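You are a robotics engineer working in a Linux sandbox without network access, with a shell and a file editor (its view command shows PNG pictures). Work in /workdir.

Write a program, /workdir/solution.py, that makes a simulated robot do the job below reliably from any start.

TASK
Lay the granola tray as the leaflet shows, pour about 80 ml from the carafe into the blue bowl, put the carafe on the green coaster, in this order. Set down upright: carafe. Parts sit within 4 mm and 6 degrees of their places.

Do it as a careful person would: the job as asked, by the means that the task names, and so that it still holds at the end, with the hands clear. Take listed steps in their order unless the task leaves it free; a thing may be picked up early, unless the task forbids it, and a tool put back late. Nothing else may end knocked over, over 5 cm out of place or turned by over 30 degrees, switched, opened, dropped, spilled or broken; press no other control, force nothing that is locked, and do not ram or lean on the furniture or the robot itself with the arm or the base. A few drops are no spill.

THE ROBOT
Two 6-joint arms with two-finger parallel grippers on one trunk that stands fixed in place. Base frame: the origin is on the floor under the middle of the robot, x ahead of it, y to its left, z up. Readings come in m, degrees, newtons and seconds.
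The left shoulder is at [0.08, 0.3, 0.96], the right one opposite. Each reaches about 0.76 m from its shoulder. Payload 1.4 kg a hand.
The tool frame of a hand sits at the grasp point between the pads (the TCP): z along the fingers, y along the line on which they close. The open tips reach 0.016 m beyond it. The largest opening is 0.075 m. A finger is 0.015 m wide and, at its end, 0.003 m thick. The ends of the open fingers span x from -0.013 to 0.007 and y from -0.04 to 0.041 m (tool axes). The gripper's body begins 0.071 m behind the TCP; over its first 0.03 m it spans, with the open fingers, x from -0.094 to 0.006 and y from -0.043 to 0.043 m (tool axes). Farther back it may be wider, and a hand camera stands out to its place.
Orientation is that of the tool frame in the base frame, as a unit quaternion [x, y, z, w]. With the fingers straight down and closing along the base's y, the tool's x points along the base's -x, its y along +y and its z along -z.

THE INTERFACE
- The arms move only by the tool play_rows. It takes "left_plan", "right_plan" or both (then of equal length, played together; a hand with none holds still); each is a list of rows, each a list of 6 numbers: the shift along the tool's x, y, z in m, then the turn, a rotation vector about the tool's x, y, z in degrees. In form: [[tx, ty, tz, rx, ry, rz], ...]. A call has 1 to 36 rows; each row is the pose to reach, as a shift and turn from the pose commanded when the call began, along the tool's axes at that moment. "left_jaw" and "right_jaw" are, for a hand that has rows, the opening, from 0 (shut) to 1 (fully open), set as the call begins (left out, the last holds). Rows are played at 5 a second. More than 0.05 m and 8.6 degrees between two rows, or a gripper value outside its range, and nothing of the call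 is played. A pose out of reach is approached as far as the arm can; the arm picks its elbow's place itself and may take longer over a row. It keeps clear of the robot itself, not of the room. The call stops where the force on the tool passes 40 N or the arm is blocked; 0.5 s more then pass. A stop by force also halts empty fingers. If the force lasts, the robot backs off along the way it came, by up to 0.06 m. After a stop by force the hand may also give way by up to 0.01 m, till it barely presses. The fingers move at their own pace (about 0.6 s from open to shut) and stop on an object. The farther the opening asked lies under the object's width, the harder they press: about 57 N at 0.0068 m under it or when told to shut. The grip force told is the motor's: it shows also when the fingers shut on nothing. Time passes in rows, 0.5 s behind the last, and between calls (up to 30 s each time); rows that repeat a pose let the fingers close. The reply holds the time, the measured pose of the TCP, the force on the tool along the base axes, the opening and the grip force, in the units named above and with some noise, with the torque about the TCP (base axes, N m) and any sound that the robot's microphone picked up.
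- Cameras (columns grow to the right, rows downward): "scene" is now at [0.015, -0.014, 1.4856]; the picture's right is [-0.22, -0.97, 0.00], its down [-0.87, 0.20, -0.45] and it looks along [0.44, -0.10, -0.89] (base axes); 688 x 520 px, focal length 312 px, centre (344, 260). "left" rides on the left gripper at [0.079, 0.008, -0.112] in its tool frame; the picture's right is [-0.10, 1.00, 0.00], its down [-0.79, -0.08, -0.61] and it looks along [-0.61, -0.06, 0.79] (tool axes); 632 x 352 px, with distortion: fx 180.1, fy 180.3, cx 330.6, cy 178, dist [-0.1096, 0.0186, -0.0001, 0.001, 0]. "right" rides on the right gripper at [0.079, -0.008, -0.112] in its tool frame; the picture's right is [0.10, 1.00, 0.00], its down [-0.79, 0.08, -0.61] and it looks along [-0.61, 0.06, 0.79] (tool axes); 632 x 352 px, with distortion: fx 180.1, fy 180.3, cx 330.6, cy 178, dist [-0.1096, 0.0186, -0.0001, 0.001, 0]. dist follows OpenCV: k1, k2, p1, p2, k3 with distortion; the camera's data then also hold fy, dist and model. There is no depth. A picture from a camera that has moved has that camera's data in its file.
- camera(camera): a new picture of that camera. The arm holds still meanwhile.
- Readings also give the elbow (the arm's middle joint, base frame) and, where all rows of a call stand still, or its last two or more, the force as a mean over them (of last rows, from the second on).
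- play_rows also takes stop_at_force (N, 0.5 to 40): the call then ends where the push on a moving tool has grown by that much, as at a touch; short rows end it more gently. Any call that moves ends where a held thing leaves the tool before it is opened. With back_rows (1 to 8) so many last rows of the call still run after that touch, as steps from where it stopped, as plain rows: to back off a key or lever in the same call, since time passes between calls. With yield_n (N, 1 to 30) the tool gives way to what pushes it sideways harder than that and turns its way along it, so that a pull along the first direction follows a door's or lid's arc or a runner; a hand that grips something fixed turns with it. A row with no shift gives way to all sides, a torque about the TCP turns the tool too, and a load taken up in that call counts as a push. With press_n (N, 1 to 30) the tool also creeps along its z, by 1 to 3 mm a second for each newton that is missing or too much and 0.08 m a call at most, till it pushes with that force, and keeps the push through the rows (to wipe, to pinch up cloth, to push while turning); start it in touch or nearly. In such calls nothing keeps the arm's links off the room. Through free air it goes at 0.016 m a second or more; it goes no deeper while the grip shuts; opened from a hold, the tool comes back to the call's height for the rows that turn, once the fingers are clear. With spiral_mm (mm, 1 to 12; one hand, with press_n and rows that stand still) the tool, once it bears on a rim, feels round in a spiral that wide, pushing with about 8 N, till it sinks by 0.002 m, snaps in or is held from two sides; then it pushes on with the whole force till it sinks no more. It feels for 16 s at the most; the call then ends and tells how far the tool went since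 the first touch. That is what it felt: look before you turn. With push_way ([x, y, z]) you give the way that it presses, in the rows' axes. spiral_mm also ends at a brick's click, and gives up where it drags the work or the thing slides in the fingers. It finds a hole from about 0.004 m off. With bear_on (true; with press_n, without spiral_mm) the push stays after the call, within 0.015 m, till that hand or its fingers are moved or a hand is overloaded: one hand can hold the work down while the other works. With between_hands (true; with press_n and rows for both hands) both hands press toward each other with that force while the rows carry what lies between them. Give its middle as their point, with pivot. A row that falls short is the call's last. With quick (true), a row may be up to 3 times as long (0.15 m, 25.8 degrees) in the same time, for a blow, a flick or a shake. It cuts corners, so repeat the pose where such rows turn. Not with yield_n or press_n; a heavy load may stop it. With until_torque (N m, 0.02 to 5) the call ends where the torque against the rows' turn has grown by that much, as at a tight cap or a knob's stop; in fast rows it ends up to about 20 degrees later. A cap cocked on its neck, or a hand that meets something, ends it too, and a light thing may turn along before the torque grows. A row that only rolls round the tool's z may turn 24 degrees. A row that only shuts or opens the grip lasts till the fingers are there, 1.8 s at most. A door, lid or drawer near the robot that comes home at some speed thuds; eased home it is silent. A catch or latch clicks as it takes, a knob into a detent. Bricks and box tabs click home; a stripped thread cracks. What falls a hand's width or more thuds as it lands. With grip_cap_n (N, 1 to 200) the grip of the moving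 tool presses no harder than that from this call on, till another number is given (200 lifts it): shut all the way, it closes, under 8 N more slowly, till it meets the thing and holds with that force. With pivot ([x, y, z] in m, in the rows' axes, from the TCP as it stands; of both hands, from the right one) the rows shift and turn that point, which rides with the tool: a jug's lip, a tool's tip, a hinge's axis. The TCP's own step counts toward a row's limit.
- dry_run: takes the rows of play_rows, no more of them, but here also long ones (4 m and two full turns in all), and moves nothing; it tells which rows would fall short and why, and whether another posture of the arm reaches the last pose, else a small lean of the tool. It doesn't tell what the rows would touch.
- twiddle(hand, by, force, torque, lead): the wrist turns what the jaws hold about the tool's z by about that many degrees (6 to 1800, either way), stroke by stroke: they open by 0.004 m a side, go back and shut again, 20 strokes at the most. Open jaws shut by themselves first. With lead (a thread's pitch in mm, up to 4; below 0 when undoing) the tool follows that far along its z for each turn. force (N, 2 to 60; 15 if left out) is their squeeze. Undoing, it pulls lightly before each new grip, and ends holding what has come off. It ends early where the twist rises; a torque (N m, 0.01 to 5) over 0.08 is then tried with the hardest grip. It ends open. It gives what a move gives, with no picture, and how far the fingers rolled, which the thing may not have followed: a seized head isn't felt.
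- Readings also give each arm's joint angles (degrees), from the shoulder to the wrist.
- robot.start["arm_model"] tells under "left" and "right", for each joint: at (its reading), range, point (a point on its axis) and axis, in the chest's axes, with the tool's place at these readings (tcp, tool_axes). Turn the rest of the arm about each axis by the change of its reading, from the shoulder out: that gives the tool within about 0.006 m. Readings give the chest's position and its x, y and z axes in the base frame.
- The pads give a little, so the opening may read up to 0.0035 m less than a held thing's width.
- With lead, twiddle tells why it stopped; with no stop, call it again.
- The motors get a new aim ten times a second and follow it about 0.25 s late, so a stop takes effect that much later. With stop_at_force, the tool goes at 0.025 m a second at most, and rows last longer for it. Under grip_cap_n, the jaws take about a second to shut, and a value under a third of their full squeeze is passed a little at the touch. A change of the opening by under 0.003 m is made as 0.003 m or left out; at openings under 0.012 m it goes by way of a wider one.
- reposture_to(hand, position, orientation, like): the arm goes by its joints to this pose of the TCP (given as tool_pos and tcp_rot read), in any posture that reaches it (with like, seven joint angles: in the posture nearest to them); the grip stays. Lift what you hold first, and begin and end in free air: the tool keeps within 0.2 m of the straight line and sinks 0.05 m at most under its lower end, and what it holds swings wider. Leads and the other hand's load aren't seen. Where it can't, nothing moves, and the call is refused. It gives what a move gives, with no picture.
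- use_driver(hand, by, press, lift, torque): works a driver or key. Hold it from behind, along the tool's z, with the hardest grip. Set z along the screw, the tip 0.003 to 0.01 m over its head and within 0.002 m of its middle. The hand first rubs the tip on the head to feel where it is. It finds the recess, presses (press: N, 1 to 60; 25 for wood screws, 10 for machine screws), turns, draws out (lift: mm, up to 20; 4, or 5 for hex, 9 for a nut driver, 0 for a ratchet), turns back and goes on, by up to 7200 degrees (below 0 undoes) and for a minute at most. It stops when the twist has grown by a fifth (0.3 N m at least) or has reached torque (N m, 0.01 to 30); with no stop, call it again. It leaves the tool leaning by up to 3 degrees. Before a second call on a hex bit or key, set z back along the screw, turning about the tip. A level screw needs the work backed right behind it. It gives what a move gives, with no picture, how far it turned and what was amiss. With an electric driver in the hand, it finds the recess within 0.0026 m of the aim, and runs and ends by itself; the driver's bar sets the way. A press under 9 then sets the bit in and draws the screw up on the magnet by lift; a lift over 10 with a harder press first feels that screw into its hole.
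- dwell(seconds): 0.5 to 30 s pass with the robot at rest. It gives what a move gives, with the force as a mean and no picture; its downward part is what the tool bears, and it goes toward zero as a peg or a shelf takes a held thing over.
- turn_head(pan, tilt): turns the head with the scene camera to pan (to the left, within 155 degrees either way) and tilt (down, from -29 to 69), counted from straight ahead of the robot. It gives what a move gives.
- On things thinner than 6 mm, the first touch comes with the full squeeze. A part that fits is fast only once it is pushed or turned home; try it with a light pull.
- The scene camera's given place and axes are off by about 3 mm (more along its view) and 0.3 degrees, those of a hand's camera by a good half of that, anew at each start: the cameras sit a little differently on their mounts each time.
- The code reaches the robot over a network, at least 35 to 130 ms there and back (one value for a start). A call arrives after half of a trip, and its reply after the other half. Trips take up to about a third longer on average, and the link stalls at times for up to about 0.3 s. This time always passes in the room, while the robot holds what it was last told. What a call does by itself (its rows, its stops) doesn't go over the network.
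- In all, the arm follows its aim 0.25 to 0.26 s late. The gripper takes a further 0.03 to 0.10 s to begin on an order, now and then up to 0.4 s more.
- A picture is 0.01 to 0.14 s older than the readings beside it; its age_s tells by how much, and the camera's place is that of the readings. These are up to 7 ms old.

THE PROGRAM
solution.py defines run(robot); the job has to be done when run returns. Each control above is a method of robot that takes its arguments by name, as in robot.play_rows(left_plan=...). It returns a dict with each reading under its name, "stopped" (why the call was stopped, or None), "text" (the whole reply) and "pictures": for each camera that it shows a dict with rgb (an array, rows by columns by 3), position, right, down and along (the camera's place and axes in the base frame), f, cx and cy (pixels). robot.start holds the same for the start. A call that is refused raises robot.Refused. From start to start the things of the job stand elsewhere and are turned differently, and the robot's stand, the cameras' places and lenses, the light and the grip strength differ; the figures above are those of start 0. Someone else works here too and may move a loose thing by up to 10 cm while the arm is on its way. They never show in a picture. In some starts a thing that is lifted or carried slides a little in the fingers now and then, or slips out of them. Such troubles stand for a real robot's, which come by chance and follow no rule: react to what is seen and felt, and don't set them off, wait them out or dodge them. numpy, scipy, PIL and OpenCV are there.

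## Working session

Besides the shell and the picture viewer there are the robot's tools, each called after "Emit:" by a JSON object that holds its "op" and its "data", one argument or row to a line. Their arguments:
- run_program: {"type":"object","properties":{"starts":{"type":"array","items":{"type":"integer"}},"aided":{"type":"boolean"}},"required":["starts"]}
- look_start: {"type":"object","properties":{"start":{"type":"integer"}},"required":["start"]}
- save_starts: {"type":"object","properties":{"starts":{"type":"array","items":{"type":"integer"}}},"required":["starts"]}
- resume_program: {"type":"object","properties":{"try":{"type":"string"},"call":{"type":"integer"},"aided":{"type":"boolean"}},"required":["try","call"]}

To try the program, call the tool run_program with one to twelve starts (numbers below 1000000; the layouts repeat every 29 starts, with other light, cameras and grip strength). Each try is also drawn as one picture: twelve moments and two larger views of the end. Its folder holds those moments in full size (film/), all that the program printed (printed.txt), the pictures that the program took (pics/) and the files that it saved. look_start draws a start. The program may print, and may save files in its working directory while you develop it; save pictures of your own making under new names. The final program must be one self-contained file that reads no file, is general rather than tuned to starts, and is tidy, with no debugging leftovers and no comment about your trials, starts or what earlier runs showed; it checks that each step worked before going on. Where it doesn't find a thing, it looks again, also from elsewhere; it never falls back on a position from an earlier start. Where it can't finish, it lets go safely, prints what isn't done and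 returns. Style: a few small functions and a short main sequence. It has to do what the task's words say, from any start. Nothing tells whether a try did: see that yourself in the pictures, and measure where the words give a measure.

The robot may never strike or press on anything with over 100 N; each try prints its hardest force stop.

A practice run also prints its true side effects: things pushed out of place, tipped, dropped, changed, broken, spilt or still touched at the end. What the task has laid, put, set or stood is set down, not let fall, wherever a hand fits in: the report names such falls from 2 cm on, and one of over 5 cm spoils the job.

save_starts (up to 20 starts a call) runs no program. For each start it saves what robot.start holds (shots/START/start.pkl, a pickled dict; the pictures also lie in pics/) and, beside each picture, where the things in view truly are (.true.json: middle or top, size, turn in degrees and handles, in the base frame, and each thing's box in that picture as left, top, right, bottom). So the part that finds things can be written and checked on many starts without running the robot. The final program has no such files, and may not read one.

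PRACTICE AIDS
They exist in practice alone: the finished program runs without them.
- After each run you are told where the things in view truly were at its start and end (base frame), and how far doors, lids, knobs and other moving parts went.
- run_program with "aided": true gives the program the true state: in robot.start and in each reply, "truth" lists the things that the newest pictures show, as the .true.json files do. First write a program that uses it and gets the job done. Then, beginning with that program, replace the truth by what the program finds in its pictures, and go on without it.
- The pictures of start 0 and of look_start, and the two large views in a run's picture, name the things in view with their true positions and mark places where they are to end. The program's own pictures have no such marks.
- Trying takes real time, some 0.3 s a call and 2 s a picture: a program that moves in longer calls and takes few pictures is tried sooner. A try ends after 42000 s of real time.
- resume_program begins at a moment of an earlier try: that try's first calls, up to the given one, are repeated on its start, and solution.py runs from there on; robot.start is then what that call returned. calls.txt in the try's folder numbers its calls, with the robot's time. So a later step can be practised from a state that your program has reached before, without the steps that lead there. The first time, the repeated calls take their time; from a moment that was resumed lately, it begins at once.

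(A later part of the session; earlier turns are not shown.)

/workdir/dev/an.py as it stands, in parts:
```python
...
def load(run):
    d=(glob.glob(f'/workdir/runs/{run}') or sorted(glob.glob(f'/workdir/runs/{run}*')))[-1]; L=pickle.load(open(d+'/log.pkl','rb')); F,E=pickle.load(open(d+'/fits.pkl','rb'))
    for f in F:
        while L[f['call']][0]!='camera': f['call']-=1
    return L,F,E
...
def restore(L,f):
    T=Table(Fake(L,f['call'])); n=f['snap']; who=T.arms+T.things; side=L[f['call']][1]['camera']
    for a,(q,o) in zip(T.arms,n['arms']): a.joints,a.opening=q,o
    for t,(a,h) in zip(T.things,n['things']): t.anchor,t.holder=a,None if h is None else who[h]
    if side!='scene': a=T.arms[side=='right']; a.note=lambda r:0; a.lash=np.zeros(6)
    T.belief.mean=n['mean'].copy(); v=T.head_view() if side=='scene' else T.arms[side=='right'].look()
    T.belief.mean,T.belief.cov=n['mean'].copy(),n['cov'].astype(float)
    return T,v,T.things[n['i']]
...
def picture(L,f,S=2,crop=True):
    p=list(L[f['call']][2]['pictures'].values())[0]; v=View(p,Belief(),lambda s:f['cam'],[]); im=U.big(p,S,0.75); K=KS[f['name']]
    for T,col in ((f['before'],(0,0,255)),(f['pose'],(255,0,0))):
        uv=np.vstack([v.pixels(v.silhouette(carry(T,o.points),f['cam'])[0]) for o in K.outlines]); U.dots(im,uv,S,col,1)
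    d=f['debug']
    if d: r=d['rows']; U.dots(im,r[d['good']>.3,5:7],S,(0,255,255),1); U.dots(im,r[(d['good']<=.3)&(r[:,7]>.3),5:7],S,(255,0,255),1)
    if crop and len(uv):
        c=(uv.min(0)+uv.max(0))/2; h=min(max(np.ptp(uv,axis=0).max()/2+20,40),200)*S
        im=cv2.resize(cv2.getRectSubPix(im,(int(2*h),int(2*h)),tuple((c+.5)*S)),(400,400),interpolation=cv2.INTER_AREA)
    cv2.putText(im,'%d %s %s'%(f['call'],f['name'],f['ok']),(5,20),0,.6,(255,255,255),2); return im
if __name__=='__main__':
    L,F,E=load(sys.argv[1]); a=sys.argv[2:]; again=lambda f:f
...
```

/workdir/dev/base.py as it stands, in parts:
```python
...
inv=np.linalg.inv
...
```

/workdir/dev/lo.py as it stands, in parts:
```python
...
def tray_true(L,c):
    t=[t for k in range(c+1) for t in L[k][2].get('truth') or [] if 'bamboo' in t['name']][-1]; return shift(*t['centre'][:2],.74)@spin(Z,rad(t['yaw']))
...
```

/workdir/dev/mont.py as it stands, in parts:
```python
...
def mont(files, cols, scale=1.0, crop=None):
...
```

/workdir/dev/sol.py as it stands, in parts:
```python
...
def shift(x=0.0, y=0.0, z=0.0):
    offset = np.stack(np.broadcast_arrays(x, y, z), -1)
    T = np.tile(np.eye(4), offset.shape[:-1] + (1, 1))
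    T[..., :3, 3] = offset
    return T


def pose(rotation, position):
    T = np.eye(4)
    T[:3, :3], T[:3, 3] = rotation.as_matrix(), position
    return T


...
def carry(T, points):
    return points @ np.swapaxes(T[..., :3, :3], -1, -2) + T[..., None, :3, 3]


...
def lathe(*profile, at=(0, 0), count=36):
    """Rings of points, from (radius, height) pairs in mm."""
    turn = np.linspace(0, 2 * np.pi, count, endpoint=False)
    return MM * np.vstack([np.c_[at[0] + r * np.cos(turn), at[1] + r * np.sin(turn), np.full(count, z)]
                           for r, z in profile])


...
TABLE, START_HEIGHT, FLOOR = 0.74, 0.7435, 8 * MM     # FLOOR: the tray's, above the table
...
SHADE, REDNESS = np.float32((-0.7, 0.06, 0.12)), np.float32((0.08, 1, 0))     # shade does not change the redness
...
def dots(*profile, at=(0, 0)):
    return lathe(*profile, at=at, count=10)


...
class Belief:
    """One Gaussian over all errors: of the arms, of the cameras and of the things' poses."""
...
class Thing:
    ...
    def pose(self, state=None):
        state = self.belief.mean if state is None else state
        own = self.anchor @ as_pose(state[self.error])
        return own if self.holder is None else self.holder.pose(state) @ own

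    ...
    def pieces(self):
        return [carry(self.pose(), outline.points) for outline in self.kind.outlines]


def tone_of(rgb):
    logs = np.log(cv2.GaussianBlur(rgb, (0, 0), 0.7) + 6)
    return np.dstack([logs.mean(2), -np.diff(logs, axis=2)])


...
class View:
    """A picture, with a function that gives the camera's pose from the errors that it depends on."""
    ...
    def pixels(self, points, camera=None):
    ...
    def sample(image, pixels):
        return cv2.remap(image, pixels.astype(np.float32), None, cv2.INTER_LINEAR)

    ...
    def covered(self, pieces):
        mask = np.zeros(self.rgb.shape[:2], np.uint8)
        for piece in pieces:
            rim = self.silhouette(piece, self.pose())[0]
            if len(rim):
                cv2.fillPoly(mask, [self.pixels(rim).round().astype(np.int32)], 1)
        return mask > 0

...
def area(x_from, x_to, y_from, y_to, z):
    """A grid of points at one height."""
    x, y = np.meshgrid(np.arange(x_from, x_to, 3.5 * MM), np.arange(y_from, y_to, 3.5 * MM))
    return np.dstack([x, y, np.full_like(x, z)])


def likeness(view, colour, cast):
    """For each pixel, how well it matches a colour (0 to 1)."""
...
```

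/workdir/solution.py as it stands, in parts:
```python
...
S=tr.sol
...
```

```bash
cd /workdir/dev; ls ../runs | tail -5; cat util.py | head -40; cat > d26.py <<'E'
from an import *
from lo import tray_true
def views(run):
    """camera calls after the drops, with the camera pose in the true frame"""
    L,F,E=load(run); out=[]
    first=[f['call'] for f in F if L[f['call']][1]['camera']=='scene'][-1]
    for c in sorted({f['call'] for f in F if f['call']>=first}):
        f=[f for f in F if f['call']==c and f['name']=='tray'][-1]; g=[f for f in F if f['call']==c][-1]
        out.append((c,g))
    return L,out
if __name__=='__main__':
    ims=[]
    for run in sorted(glob.glob('/workdir/runs/026*')):
        try: L,V=views(run.split('/')[-1]+'/')
        except Exception as e: print(run,e); continue
        print(run,[(c,L[c][1]['camera']) for c,_ in V])
        for c,f in V:
            p=list(L[c][2]['pictures'].values())[0]; v=View(p,Belief(),lambda s:f['cam'],[]); G=f['tray']@inv(tray_true(L,c))
            for t in L[c][2]['truth']:
                if 'cluster' in t['name']:
                    P=(G@[*t['centre'],1])[:3]; uv=v.pixels(P[None])[0]; s=v.focal[0]/norm(P-f['cam'][:3,3]); h=int(s*.04)
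                    ims.append(cv2.resize(cv2.getRectSubPix(np.ascontiguousarray(p['rgb'][...,::-1]),(2*h,2*h),tuple(uv)),(110,110),interpolation=cv2.INTER_CUBIC)); cv2.putText(ims[-1],str(c),(2,12),0,.4,(255,255,255),1)
    print(len(ims)); cv2.imwrite('a.png',U.mont(ims,14,1))
E
python3 d26.py
```

```text
025_start8
026_start13
026_start24
026_start3
026_start8
import sys; sys.path.insert(0,'/workdir/dev')
from kin import *
from base import proj,projc,rays,pics
from mont import mont
np.set_printoptions(precision=2,suppress=True,linewidth=200)
def truth_of(tr,name): return [t for t in tr if name in t['name']]
def tray_truth(tr):
    t=truth_of(tr,'bamboo')[0]; return shift(t['centre'][0],t['centre'][1],0.74)@spin(Z,rad(t['yaw']))
def circ(c,r,z,n=60):
    a=np.linspace(0,2*np.pi,n,endpoint=False); return np.c_[c[0]+r*np.cos(a),c[1]+r*np.sin(a),np.full(n,z)]
def seg(a,b,n=30): return np.linspace(a,b,n)
def rect(hx,hy,z,n=30):
    c=[(-hx,-hy,z),(hx,-hy,z),(hx,hy,z),(-hx,hy,z)]; return np.vstack([seg(c[i],c[(i+1)%4],n) for i in range(4)])
def app(T,P): return np.asarray(P)@T[:3,:3].T+T[:3,3]
def big(p,s=3,gamma=0.7): return cv2.resize((255*(p['rgb'][...,::-1]/255.)**gamma).astype(np.uint8),None,fx=s,fy=s,interpolation=cv2.INTER_CUBIC)
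def dots(im,uv,s=3,col=(0,0,255),r=1):
    for u,v in uv:
        if np.isfinite(u) and abs(u)<3000 and abs(v)<3000: cv2.circle(im,(int(round((u+.5)*s*16-8)),int(round((v+.5)*s*16-8))),int(r*16),col,-1,cv2.LINE_AA,4)
def draw(im,p,C,P,s=3,col=(0,0,255),r=1):
    Xc=app(inv(C),P); Xc=Xc[Xc[:,2]>0.3*np.hypot(Xc[:,0],Xc[:,1])]; dots(im,projc(p,Xc),s,col,r)
def plane_view(p,C,o,ex,ey,xr,yr,S=6,gamma=.8,grid=10,gain=None):
    """picture resampled on the plane o + x ex + y ey (x, y in mm)"""
    gx,gy=np.meshgrid(xr[0]+(np.arange(int((xr[1]-xr[0])*S))+.5)/S,yr[1]-(np.arange(int((yr[1]-yr[0])*S))+.5)/S)
    W=np.array(o)+gx[...,None]*1e-3*np.array(ex)+gy[...,None]*1e-3*np.array(ey)
    uv=proj(p,C,W).astype(np.float32); im=cv2.remap(p['rgb'][...,::-1].astype(np.float32),uv[...,0],uv[...,1],cv2.INTER_CUBIC).clip(0,255)
    if gain: lo,hi=np.percentile(im,gain); im=((im-lo)/(hi-lo)*255).clip(0,255)
    im=(255*(im/255)**gamma).astype(np.uint8)
    if grid:
      for x in range(int(np.ceil(xr[0]/grid))*grid,int(xr[1])+1,grid):
        for y in range(int(np.ceil(yr[0]/grid))*grid,int(yr[1])+1,grid):
            cv2.circle(im,(int((x-xr[0])*S),int((yr[1]-y)*S)),1,(0,0,255) if x==0 or y==0 else (255,0,0),-1)
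    return im
def side_view(p,C,o,xr,yr,**k):
    d=np.array(o)-C[:3,3]; d[2]=0; d/=norm(d); return plane_view(p,C,o,np.cross(d,[0,0,1]),[0,0,1],xr,yr,**k)
/workdir/runs/026_start13 [(127, 'scene'), (129, 'left'), (131, 'left'), (133, 'left'), (136, 'right'), (138, 'right'), (140, 'right'), (142, 'right'), (144, 'right'), (146, 'right'), (149, 'right'), (151, 'right'), (155, 'right'), (157, 'right'), (163, 'left'), (165, 'left')]
/workdir/runs/026_start24 [(119, 'scene'), (121, 'left'), (123, 'left'), (125, 'left'), (128, 'right'), (130, 'right'), (132, 'right'), (134, 'right'), (136, 'right'), (138, 'right'), (141, 'right'), (143, 'right'), (147, 'right'), (149, 'right'), (154, 'left'), (156, 'left')]
/workdir/runs/026_start3 [(4, 'scene'), (6, 'left'), (8, 'left'), (10, 'left'), (13, 'left')]
/workdir/runs/026_start8 [(124, 'scene'), (126, 'left'), (128, 'left'), (130, 'left'), (133, 'right'), (135, 'right'), (137, 'right'), (139, 'right'), (141, 'right'), (143, 'right'), (146, 'right'), (148, 'right'), (153, 'left'), (155, 'left'), (159, 'left'), (161, 'left')]
157
```

View /workdir/dev/a.png

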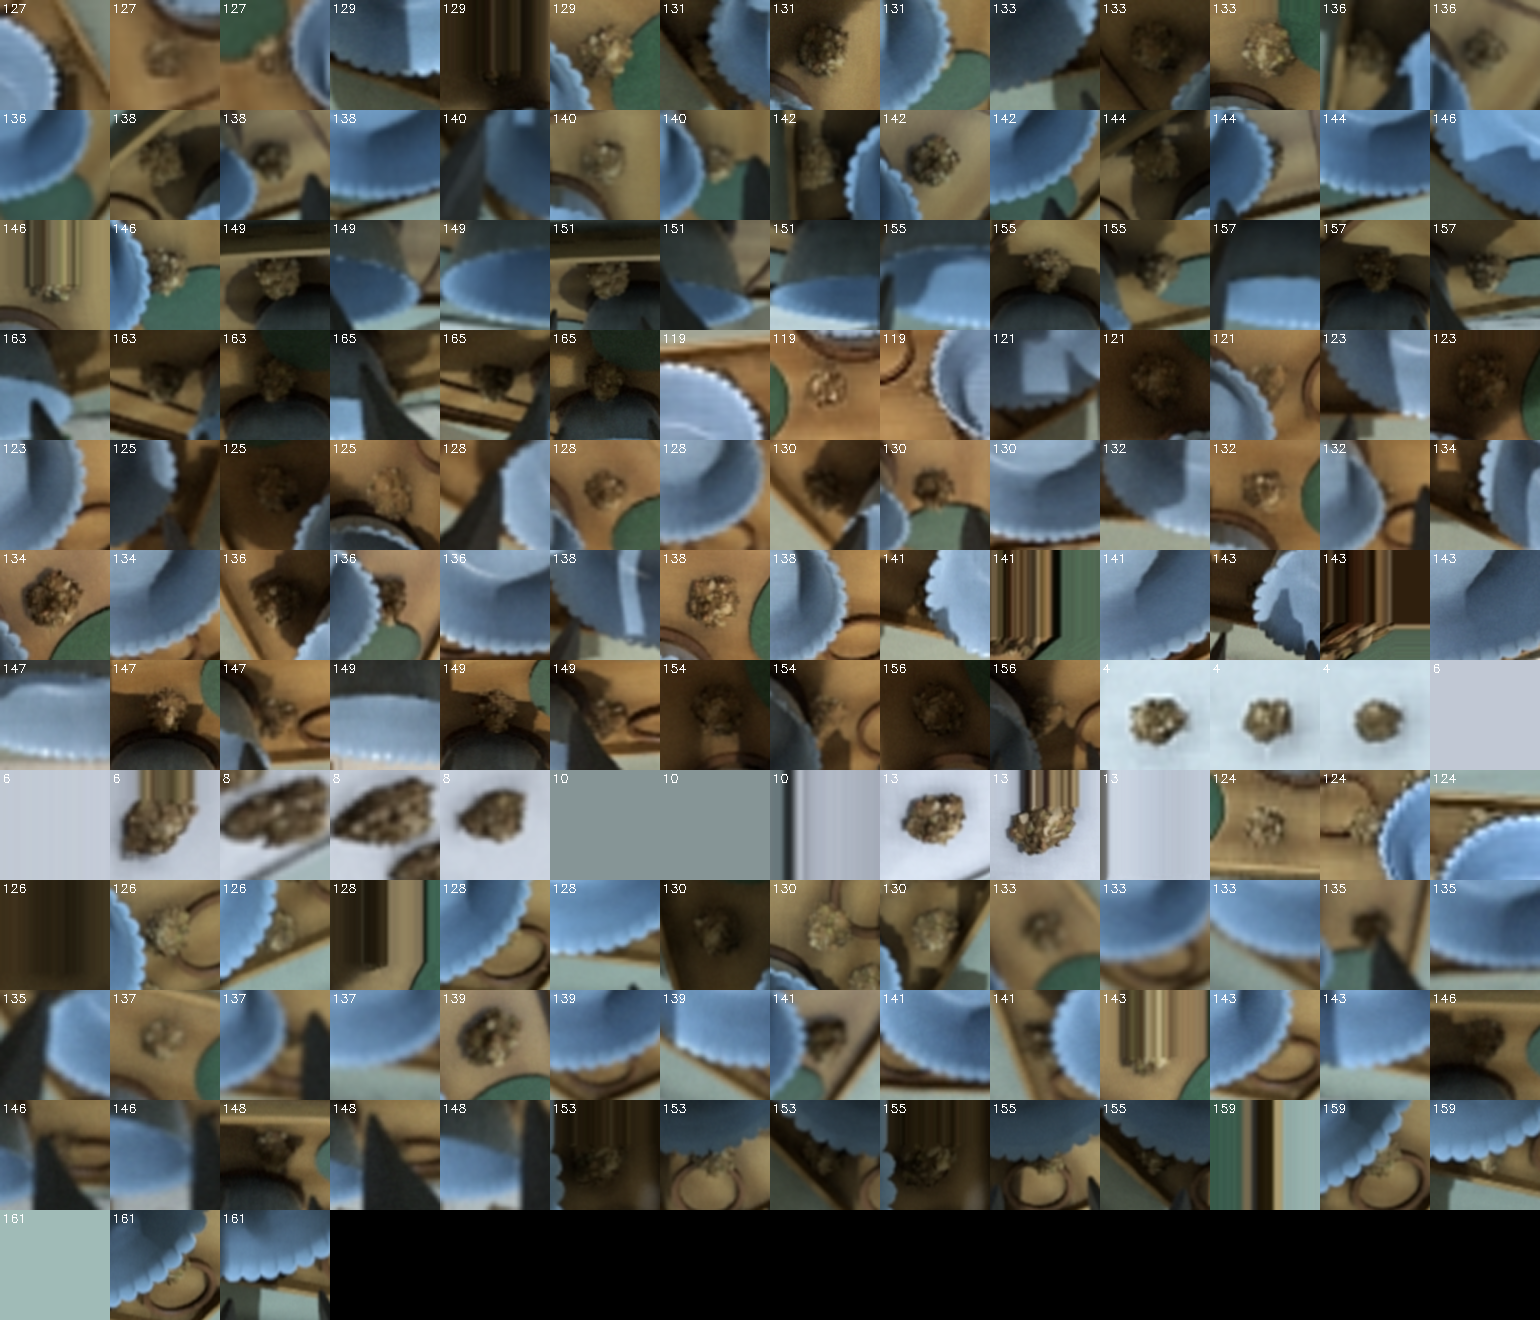

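```bash
cd /workdir/dev; cat > d27.py <<'E'
from d26 import *
def speck(v,s0=0.0,s=1.5):
    g=np.log(cv2.GaussianBlur(v.rgb.mean(2),(0,0),0.6)+20)
    gy,gx=np.gradient(g); a,b,c=[cv2.GaussianBlur(x,(0,0),s) for x in (gx*gx,gx*gy,gy*gy)]
    return np.sqrt(np.maximum((a+c)/2-np.hypot((a-c)/2,b),0))
if __name__=='__main__':
    ims=[]
    for run,cs in (('026_start13',(127,131,138,155)),('026_start24',(119,123,136,154)),('026_start8',(124,130,139,146))):
        L,V=views(run+'/')
        for c,f in V:
            if c not in cs: continue
            p=list(L[c][2]['pictures'].values())[0]; v=View(p,Belief(),lambda s:f['cam'],[]); uv=v.pixels(f['tray'][None,:3,3])[0]
            h=80 if L[c][1]['camera']=='scene' else 130
            a=U.big(p,1,.6); b=cv2.applyColorMap((speck(v)/.06*255).clip(0,255).astype(np.uint8),cv2.COLORMAP_INFERNO)
            ims+=[cv2.resize(cv2.getRectSubPix(x,(2*h,2*h),tuple(uv)),(260,260)) for x in (a,b)]
    cv2.imwrite('a.png',U.mont(ims,6,1))
E
python3 d27.py
```

```text
(no output)
```

View /workdir/dev/a.png

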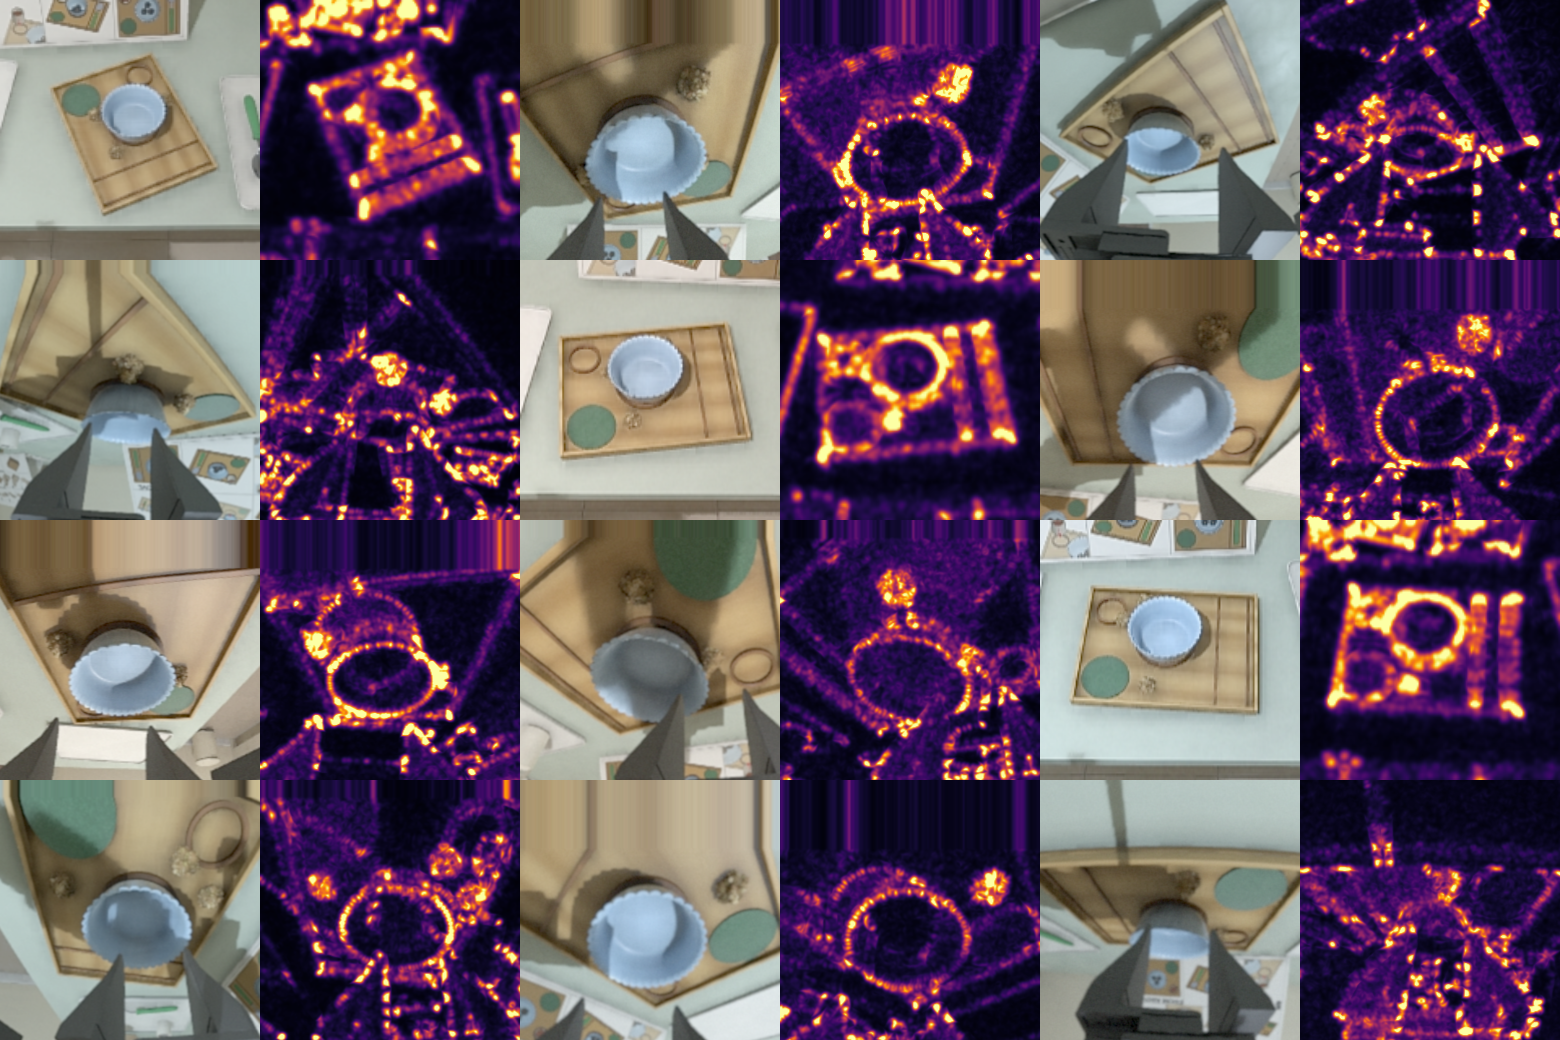

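```bash
cd /workdir/dev; cp -r parts parts_c7; cat ed.py; cat > d28.py <<'E'
from d26 import *
import sol
def grain(v,iso=.12,k=.02,s=1.3):
    gy,gx=np.gradient(v.tone[...,0]); a,b,c=[cv2.GaussianBlur(x,(0,0),s) for x in (gx*gx,gx*gy,gy*gy)]
    lo=(a+c)/2-np.hypot((a-c)/2,b); hi=a+c-lo
    return np.tanh(np.maximum(lo-iso*hi,0)/k**2)
D=[]
for run in ('026_start13','026_start24','026_start8'):
    L,V=views(run+'/')
    for c,f in V:
        if L[c][1]['camera']=='scene': continue
        T,v,_=restore(L,f); G=f['tray']@inv(tray_true(L,c)); allc={}
        for k,_ in V:
            for t in L[k][2]['truth']:
                if 'cluster' in t['name']: allc[tuple(np.round(t['centre'][:2],2))]=(G@[*t['centre'],1])[:3]
        D.append((run[-2:],c,T,v,np.array(list(allc.values()))))
def test(like,marks,show=False):
    pos=[];neg=[]
    for run,c,T,v,C in D:
        spots=area(.15,.95,-.8,.7,TABLE+FLOOR); near=norm(spots-T.bowl.pose()[:3,3],axis=2)<.25; spots=spots[near.any(1)][:,near.any(0)]
        x,y,_=np.moveaxis(carry(inv(T.leaflet.pose()),spots),-1,0); bad=(x>-.02)&(abs(y)<.3)
        m=like(v); sc=sum(w/len(P)*v.sample(m,v.pixels(spots+p)) for P,_,w in marks for p in P)-bad
        d=np.array([norm(spots[...,:2]-x[:2],axis=2) for x in C]); hid=v.covered(T.bowl.pieces())|(v.free<.5)
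        for x,dd in zip(C,d):
            vis=v.sample((~hid).astype(np.float32),v.pixels(x+lathe((12,0),(6,5),count=8))[None]).mean()
            if vis>.85:
                s=np.where(dd<.02,sc,-9); i=np.unravel_index(s.argmax(),s.shape); pos.append((s.max(),dd[i]*1e3,norm(x-v.pose()[:3,3])*1e3))
        neg.append(np.where(d.min(0)>.02,sc,-9).max())
    pos=np.array(pos); np.set_printoptions(precision=2)
    print('pos',len(pos),np.percentile(pos[:,0],[5,15,30,50,80]),'err',np.percentile(pos[:,1],[50,90]),'neg',np.percentile(neg,[50,80,95,100]))
    if show: print(pos[np.argsort(pos[:,0])][:15].T)
def brown(v):
    top=v.pixels(area(0.25,0.75,-0.7,0.55,TABLE)); cast=np.median(v.sample(v.tone,top)[v.sample(v.free,top)>.99],0); return cast
if __name__=='__main__':
    for r,c,T,v,C in D[::6]: 
        print(r,c,brown(v),[v.sample(cv2.GaussianBlur(v.tone,(0,0),2),v.pixels(x[None])[None])[0,0].round(2).tolist() for x in C])
    B=lambda v:np.clip((v.tone@REDNESS-.1)/.1,0,1)*v.free
    for iso in (0,.1,.2):
        for k in (.012,.018,.026):
            print(iso,k,end=' '); test(lambda v:B(v)*grain(v,iso,k),[(dots((10,12),(7,12),(3,12)),0,1),(dots((22,12),(27,12)),0,-.7)])
E
python3 d28.py
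```

```text
def sub(f,a,b):
    f='/workdir/dev/parts/'+f if '/' not in f else f
    import glob; f=glob.glob(f+'*')[0] if not f.endswith('.py') else f
    s=open(f).read(); assert s.count(a)==1,(f,a,s.count(a)); open(f,'w').write(s.replace(a,b))
13 129 [ 4.9 -0.1  0.1] [[4.420000076293945, -0.2800000011920929, -0.20000000298023224], [0.0, 0.0, 0.0], [4.579999923706055, 0.14000000059604645, 0.3799999952316284]]
13 142 [ 4.9 -0.1  0. ] [[4.210000038146973, 0.10000000149011612, 0.3700000047683716], [3.819999933242798, 0.14000000059604645, 0.38999998569488525], [4.5, -0.38999998569488525, -0.28999999165534973]]
13 157 [ 4.8 -0.1  0. ] [[4.28000020980835, -0.2199999988079071, -0.07999999821186066], [3.0899999141693115, 0.23000000417232513, 0.5899999737739563], [4.0, 0.10000000149011612, 0.3199999928474426]]
24 128 [4.9 0.  0.1] [[4.230000019073486, -0.05999999865889549, -0.009999999776482582], [4.050000190734863, 0.28999999165534973, 0.49000000953674316], [4.519999980926514, -0.25, -0.20999999344348907]]
24 141 [5.1 0.  0.1] [[5.179999828338623, -0.15000000596046448, -0.12999999523162842], [0.0, 0.0, 0.0], [4.619999885559082, -0.25, -0.2199999988079071]]
t8 126 [ 5.  -0.1  0. ] [[0.0, 0.0, 0.0], [4.789999961853027, 0.07999999821186066, 0.28999999165534973], [4.53000020980835, 0.07000000029802322, 0.25999999046325684]]
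t8 139 [ 5.  -0.1  0. ] [[4.440000057220459, 0.1599999964237213, 0.3400000035762787], [4.710000038146973, -0.3199999928474426, -0.27000001072883606], [5.039999961853027, -0.27000001072883606, -0.20999999344348907]]
t8 155 [ 5.  -0.1  0. ] [[3.690000057220459, 0.15000000596046448, 0.47999998927116394], [4.199999809265137, -0.18000000715255737, -0.05000000074505806], [3.559999942779541, 0.07000000029802322, 0.33000001311302185]]
0 0.012 pos 53 [0.47 0.53 0.57 0.62 0.71] err [12.3 17.9] neg [0.79 0.81 0.83 0.85]
0 0.018 pos 53 [0.56 0.6  0.62 0.69 0.79] err [ 9.57 17.89] neg [0.79 0.82 0.86 0.87]
0 0.026 pos 53 [0.6  0.66 0.68 0.71 0.85] err [ 8.01 17.91] neg [0.78 0.82 0.84 0.88]
0.1 0.012 pos 53 [0.69 0.71 0.74 0.78 0.84] err [ 7.89 16.13] neg [0.79 0.85 0.89 0.96]
0.1 0.018 pos 53 [0.68 0.73 0.76 0.78 0.83] err [ 7.27 15.75] neg [0.75 0.81 0.85 0.95]
0.1 0.026 pos 53 [0.62 0.65 0.71 0.77 0.81] err [ 7.09 15.75] neg [0.68 0.76 0.8  0.9 ]
0.2 0.012 pos 53 [0.53 0.6  0.64 0.68 0.74] err [ 8.27 15.57] neg [0.65 0.75 0.82 0.84]
0.2 0.018 pos 53 [0.52 0.57 0.6  0.66 0.74] err [ 7.46 15.69] neg [0.59 0.68 0.74 0.75]
0.2 0.026 pos 53 [0.43 0.48 0.54 0.61 0.72] err [ 7.68 15.69] neg [0.5  0.6  0.67 0.69]
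```

```bash
cd /workdir/dev; cat > d29.py <<'E'
from d28 import *
B=lambda v:np.clip((v.tone@REDNESS-.1)/.1,0,1)*v.free
def show(like,marks,sel):
    ims=[]
    for run,c,T,v,C in sel:
        spots=area(.15,.95,-.8,.7,TABLE+FLOOR); near=norm(spots-T.bowl.pose()[:3,3],axis=2)<.25; spots=spots[near.any(1)][:,near.any(0)]
        x,y,_=np.moveaxis(carry(inv(T.leaflet.pose()),spots),-1,0); bad=(x>-.02)&(abs(y)<.3)
        m=like(v); sc=sum(w/len(P)*v.sample(m,v.pixels(spots+p)) for P,_,w in marks for p in P)-bad
        d=np.array([norm(spots[...,:2]-x[:2],axis=2) for x in C]); s=np.where(d.min(0)>.02,sc,-9); i=np.unravel_index(s.argmax(),s.shape)
        a=np.ascontiguousarray((255*(v.rgb[...,::-1]/255)**.6).astype(np.uint8)); b=cv2.applyColorMap((m*255).clip(0,255).astype(np.uint8),cv2.COLORMAP_INFERNO)
        for im in (a,b):
            for x in C: U.dots(im,v.pixels(x+lathe((20,0),count=12)),1,(0,255,0),1)
            U.dots(im,v.pixels(spots[i]+lathe((20,12),count=12)),1,(255,0,255),1)
        cv2.putText(a,'%s %d %.2f'%(run,c,s.max()),(120,20),0,.5,(255,255,255),1); ims+=[a[:260,116:516],b[:260,116:516]]
    cv2.imwrite('a.png',U.mont(ims,4,1))
if __name__=='__main__':
    show(lambda v:B(v)*grain(v,.1,.02),[(dots((10,12),(7,12),(3,12)),0,1),(dots((22,12),(27,12)),0,-.7)],D[1::5][:8])
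E
python3 d29.py
```

```text
(no output)
```

View /workdir/dev/a.png

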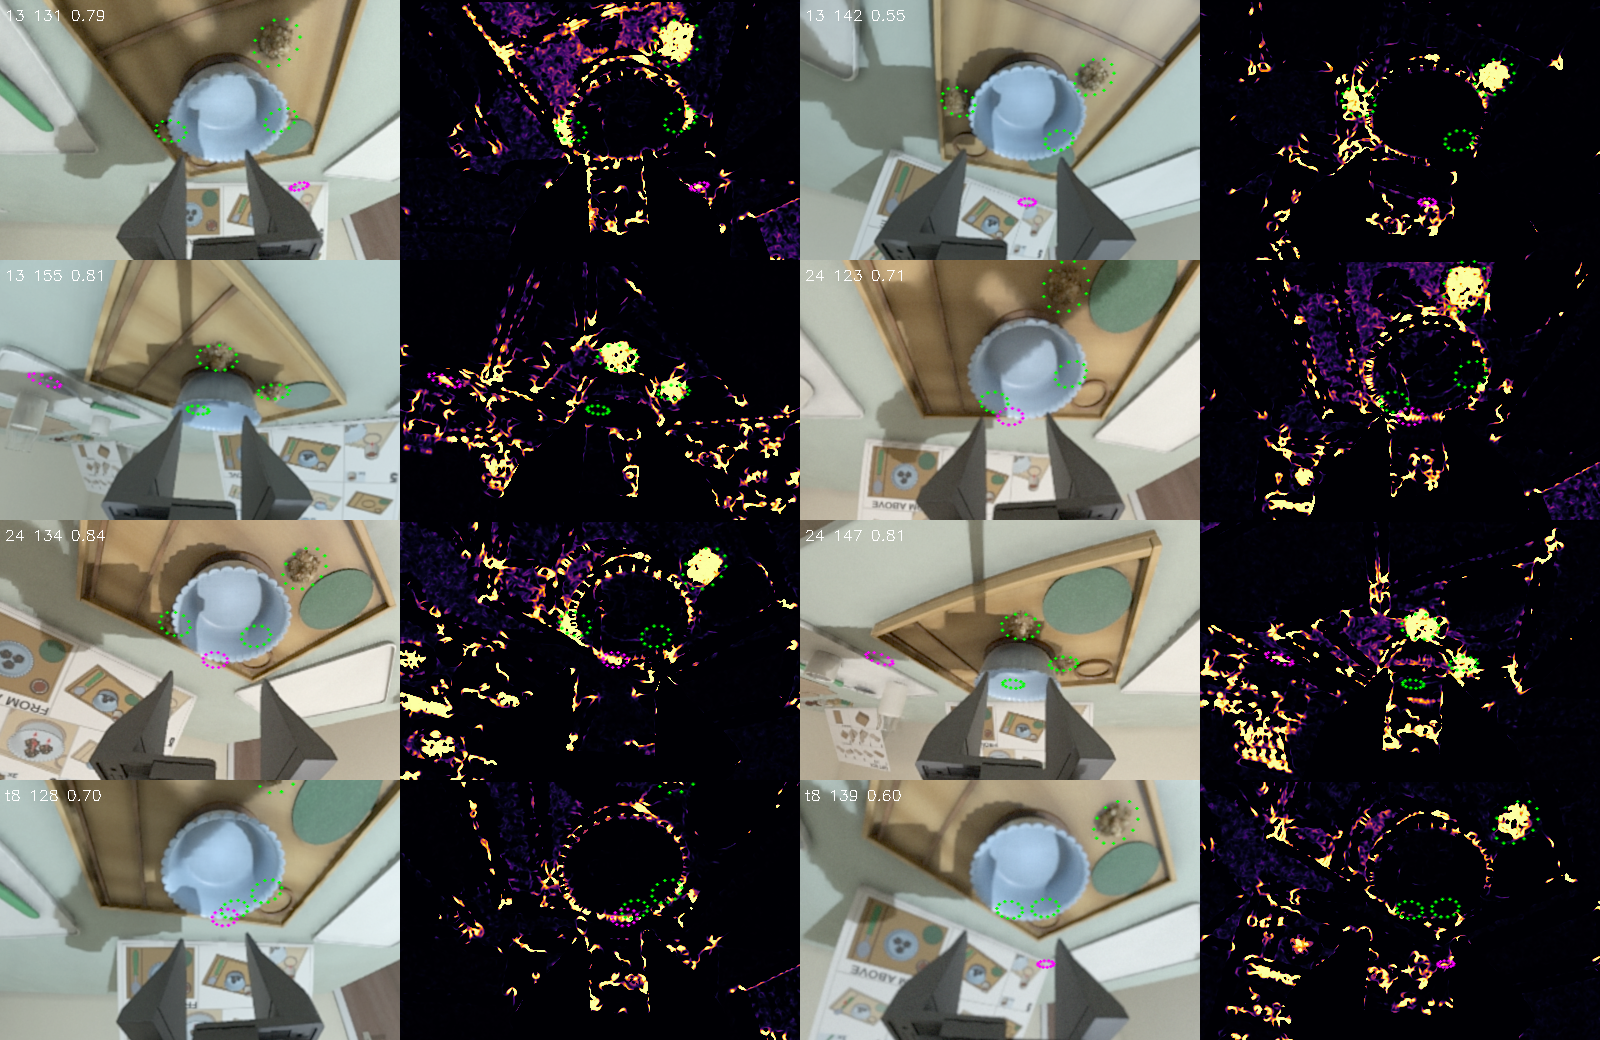

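```bash
cd /workdir/dev; cat > d30.py <<'E'
from d29 import *
disc=lambda n:cv2.getStructuringElement(cv2.MORPH_ELLIPSE,(n,n))
def gm(v,iso=.1,k=.02,n=11,bl=1.2,s=1.3):
    g=cv2.GaussianBlur(B(v)*grain(v,iso,k,s),(0,0),bl)
    return np.clip(cv2.morphologyEx(g,cv2.MORPH_OPEN,disc(n))*2.5-.75,0,1)
M=[(dots((9,12),(4,12)),0,1),(dots((22,12),(27,12)),0,-1.5)]
M2=[(dots((10,12),(4,12)),0,1),(dots((22,12),(27,12)),0,-.5)]
if __name__=='__main__':
  for n in (9,11,13):
    for iso,k in ((.1,.02),(.1,.028),(.15,.018),(.05,.028)):
        print(n,iso,k,end=' '); test(lambda v:gm(v,iso,k,n),M2)
  test(gm,M2,True); show(gm,M2,D[2::5][:8])
E
python3 d30.py
```

```text
9 0.1 0.02 pos 53 [0.65 0.71 0.8  0.89 0.95] err [ 7.31 14.47] neg [0.48 0.72 0.88 0.9 ]
9 0.1 0.028 pos 53 [0.29 0.53 0.68 0.84 0.92] err [ 7.89 16.72] neg [0.35 0.67 0.84 0.87]
9 0.15 0.018 pos 53 [0.24 0.43 0.54 0.69 0.87] err [ 8.01 16.26] neg [0.32 0.42 0.67 0.74]
9 0.05 0.028 pos 53 [0.66 0.81 0.87 0.9  0.97] err [ 6.38 15.41] neg [0.64 0.84 0.88 0.9 ]
11 0.1 0.02 pos 53 [0.37 0.6  0.69 0.81 0.92] err [ 7.68 16.03] neg [0.34 0.61 0.83 0.9 ]
11 0.1 0.028 pos 53 [0.09 0.32 0.47 0.63 0.87] err [ 8.31 17.71] neg [0.22 0.49 0.74 0.84]
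11 0.15 0.018 pos 53 [0.03 0.14 0.26 0.47 0.74] err [ 8.77 17.93] neg [0.14 0.35 0.52 0.71]
11 0.05 0.028 pos 53 [0.53 0.76 0.87 0.9  0.98] err [ 6.52 15.41] neg [0.5  0.77 0.88 0.92]
13 0.1 0.02 pos 53 [0.09 0.27 0.49 0.67 0.89] err [ 8.53 17.21] neg [0.26 0.41 0.82 0.9 ]
13 0.1 0.028 pos 53 [0.   0.06 0.21 0.49 0.83] err [ 8.53 18.97] neg [0.13 0.34 0.69 0.79]
13 0.15 0.018 pos 53 [0.   0.   0.06 0.25 0.63] err [ 9.24 19.82] neg [0.1  0.29 0.42 0.56]
13 0.05 0.028 pos 53 [0.28 0.6  0.79 0.9  0.96] err [ 6.38 15.73] neg [0.34 0.67 0.89 0.93]
pos 53 [0.37 0.6  0.69 0.81 0.92] err [ 7.68 16.03] neg [0.34 0.61 0.83 0.9 ]
[[  0.     0.22   0.31   0.4    0.52   0.54   0.56   0.6    0.6    0.61   0.61   0.61   0.65   0.66   0.68]
 [ 19.85  10.98   8.08   3.79  10.35  19.61  10.85   4.82  17.91   6.97   2.67  15.75  12.28   6.66  11.58]
 [278.87 328.9  330.69 264.39 232.68 361.33 214.27 197.78 240.05 222.02 201.61 261.9  230.72 177.8  307.13]]
```

View /workdir/dev/a.png

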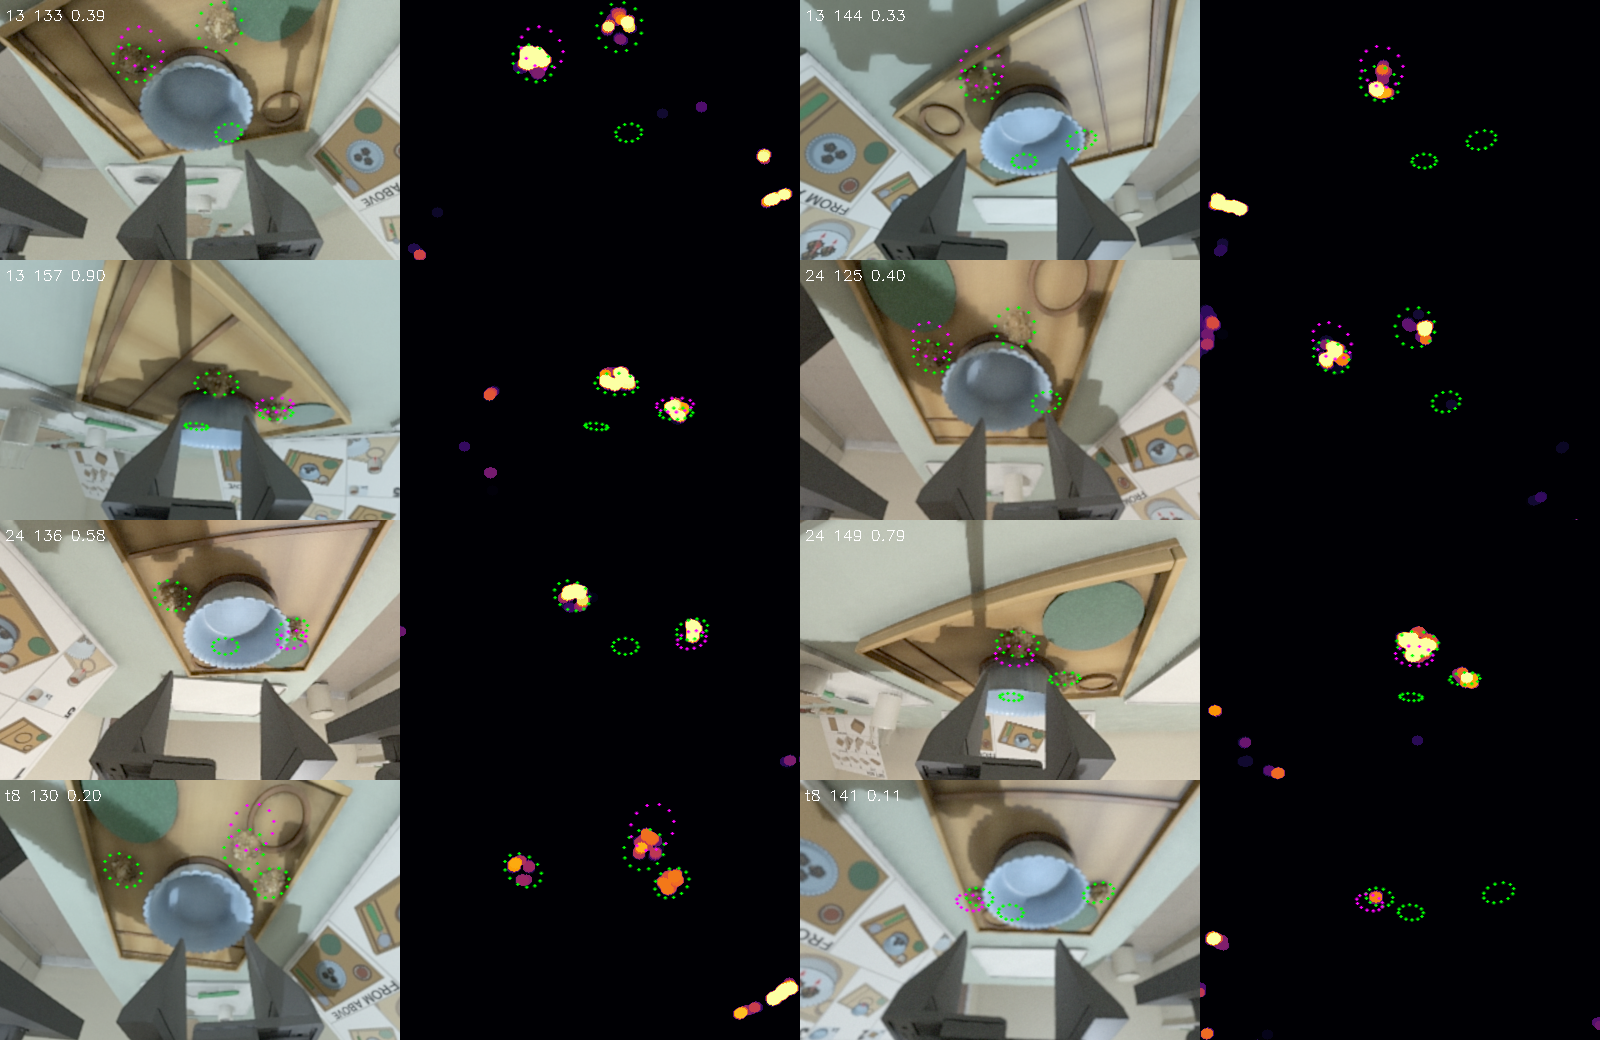

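```bash
cd /workdir/dev; cat > d31.py <<'E'
from d29 import *
import copy
disc=lambda n:cv2.getStructuringElement(cv2.MORPH_ELLIPSE,(n,n))
def speckled(self,thr=.02,iso=.045,n=9,bl=1.5,bs=4,off=6):
    g=np.log(cv2.GaussianBlur(self.rgb.mean(2),(0,0),.7)+off)
    corners=cv2.cornerHarris(g,bs,3,iso)>thr**4
    patches=cv2.morphologyEx(cv2.GaussianBlur(np.float32(corners),(0,0),bl),cv2.MORPH_OPEN,disc(n))
    view=copy.copy(self); view.rgb=200-np.clip(2.5*patches-1.25,0,1)[...,None]*np.float32((115,133,157)); view.tone=tone_of(view.rgb); return view
def evaluate(f,verbose=False):
    E=[];S=[];N=[];rng=np.random.default_rng(0)
    for run,c,T,v,C in D:
        w=f(v); hid=v.covered(T.bowl.pieces())|(v.free<.5); th=T.clusters[0]
        for o in T.clusters[1:]: o.anchor=None
        spots=area(.15,.95,-.8,.7,TABLE+FLOOR); near=norm(spots-T.bowl.pose()[:3,3],axis=2)<.25; spots=spots[near.any(1)][:,near.any(0)]
        x,y,_=np.moveaxis(carry(inv(T.leaflet.pose()),spots),-1,0); bad=(x>-.02)&(abs(y)<.3)|(norm(spots-v.pose()[:3,3],axis=2)>.3)
        m=likeness(w,'oats',None); sc=sum(k/len(P)*v.sample(m,v.pixels(spots+p)) for P,_,k in CLUSTER.marks for p in P)-bad
        d=np.array([norm(spots[...,:2]-x[:2],axis=2) for x in C]); N.append(np.where(d.min(0)>.03,sc,-9).max())
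        for x,dd in zip(C,d):
            vis=v.sample((~hid).astype(np.float32),v.pixels(x+lathe((12,0),(6,5),count=8))[None]).mean()
            if vis>.85 and norm(x-v.pose()[:3,3])<.27:
                S.append(np.where(dd<.03,sc,-9).max())
                keep=T.belief.mean.copy(),T.belief.cov.copy(); th.put(shift(*(x-(0,0,.0115)+np.r_[rng.normal(0,.004,2),0])),ROUGH); ok=T.see(w,th)
                e=(mid('cluster',th.pose())-x)*1e3; T.belief.mean,T.belief.cov=keep; a=x-v.pose()[:3,3]; dist=norm(a); a=a[:2]/norm(a[:2])
                E.append((bool(ok),e[:2]@a,e[1]*a[0]-e[0]*a[1],dist*1e3))
    E=np.array(E); ok=E[:,0]>0; np.set_printoptions(precision=2)
    print('fit %d/%d'%(ok.sum(),len(E)),'along %.1f±%.1f across %.1f'%(E[ok,1].mean(),E[ok,1].std(),E[ok,2].std()),'S',np.percentile(S,[10,30,50,80]),'N',np.percentile(N,[80,95,100]))
if __name__=='__main__':
    evaluate(lambda v:v)
    for off in (6,25):
      for thr in (.02,.03,.042):
        for iso in (.04,.08): print(off,thr,iso,end=' '); evaluate(lambda v:speckled(v,thr,iso,off=off))
E
time python3 d31.py
```

```text
fit 3/41 along 0.8±0.5 across 1.4 S [0.08 0.14 0.2  0.35] N [0.59 0.73 0.81]
6 0.02 0.04 fit 37/41 along 1.1±3.1 across 2.4 S [0.4  0.69 0.77 0.93] N [0.65 0.79 0.93]
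6 0.02 0.08 fit 9/41 along 0.5±2.3 across 0.8 S [0.15 0.4  0.57 0.66] N [0.24 0.45 0.58]
6 0.03 0.04 fit 36/41 along 0.9±3.2 across 2.1 S [0.52 0.71 0.81 0.93] N [0.53 0.71 0.78]
6 0.03 0.08 fit 9/41 along 0.1±2.5 across 0.7 S [0.11 0.35 0.56 0.65] N [0.02 0.36 0.63]
6 0.042 0.04 fit 35/41 along 1.0±2.9 across 2.0 S [0.54 0.69 0.77 0.92] N [0.29 0.61 0.79]
6 0.042 0.08 fit 5/41 along 1.0±2.2 across 0.6 S [0.01 0.18 0.43 0.56] N [0.   0.04 0.14]
25 0.02 0.04 fit 38/41 along 0.8±3.2 across 2.5 S [0.46 0.75 0.8  0.92] N [0.57 0.73 0.78]
25 0.02 0.08 fit 8/41 along 0.5±2.2 across 0.5 S [0.08 0.41 0.55 0.66] N [0.01 0.07 0.38]
25 0.03 0.04 fit 36/41 along 1.3±2.9 across 1.9 S [0.64 0.73 0.81 0.93] N [0.28 0.67 0.78]
25 0.03 0.08 fit 3/41 along 2.4±1.9 across 0.9 S [0.03 0.15 0.43 0.57] N [0.   0.02 0.12]
25 0.042 0.04 fit 29/41 along 2.1±3.1 across 1.7 S [0.32 0.6  0.76 0.89] N [0.12 0.45 0.71]
25 0.042 0.08 fit 1/41 along 2.0±0.0 across 0.0 S [0.   0.02 0.13 0.5 ] N [0.   0.01 0.03]
real	1m22.113s
user	1m21.679s
sys	0m0.308s
```

```bash
cd /workdir/dev; cat > d32.py <<'E'
from d31 import *
def sp(self,thr=.03,iso=.04,n=9,bl=1.5,bs=4,lev=.65):
    corners=cv2.cornerHarris(self.tone[...,0],bs,3,iso)>thr**4
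    patches=cv2.morphologyEx(cv2.GaussianBlur(np.float32(corners),(0,0),bl),cv2.MORPH_OPEN,disc(n))>lev
    view=copy.copy(self); view.rgb=np.where(patches[...,None],np.float32((85,67,43)),np.float32(200)); view.tone=tone_of(view.rgb); return view
for kw in (dict(),dict(lev=.5),dict(lev=.5,n=11),dict(lev=.75),dict(thr=.04,iso=.02,lev=.75),dict(thr=.04,iso=.03,lev=.6,n=11),dict(bs=3,iso=.03,thr=.03,lev=.55),dict(bs=3,iso=.02,thr=.03,lev=.65),dict(bs=3,iso=.02,thr=.025,lev=.6,n=11)):
    print(kw,end=' '); evaluate(lambda v:sp(v,**kw))
E
time python3 d32.py
```

```text
{} fit 40/41 along 0.7±4.0 across 2.3 S [0.47 0.65 0.76 0.95] N [0.77 0.88 0.94]
{'lev': 0.5} fit 38/41 along -0.1±4.1 across 3.0 S [0.44 0.54 0.66 0.83] N [0.9  0.96 0.99]
{'lev': 0.5, 'n': 11} fit 39/41 along -0.2±4.1 across 3.0 S [0.42 0.55 0.69 0.88] N [0.86 0.98 1.  ]
{'lev': 0.75} fit 37/41 along 1.0±3.8 across 2.2 S [0.45 0.7  0.82 0.97] N [0.67 0.79 0.93]
{'thr': 0.04, 'iso': 0.02, 'lev': 0.75} fit 40/41 along 0.3±3.5 across 2.4 S [0.42 0.62 0.76 0.96] N [0.82 0.89 0.99]
{'thr': 0.04, 'iso': 0.03, 'lev': 0.6, 'n': 11} fit 39/41 along 0.1±3.5 across 2.7 S [0.51 0.62 0.73 0.93] N [0.76 0.89 0.96]
{'bs': 3, 'iso': 0.03, 'thr': 0.03, 'lev': 0.55} fit 38/41 along 0.3±3.6 across 2.2 S [0.48 0.61 0.77 0.95] N [0.72 0.86 0.89]
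{'bs': 3, 'iso': 0.02, 'thr': 0.03, 'lev': 0.65} fit 37/41 along 0.4±3.6 across 2.3 S [0.49 0.66 0.75 0.94] N [0.76 0.88 0.92]
{'bs': 3, 'iso': 0.02, 'thr': 0.025, 'lev': 0.6, 'n': 11} fit 38/41 along -0.4±4.4 across 2.8 S [0.41 0.61 0.7  0.95] N [0.86 0.91 0.95]
real	0m55.357s
user	0m54.882s
sys	0m0.458s
```

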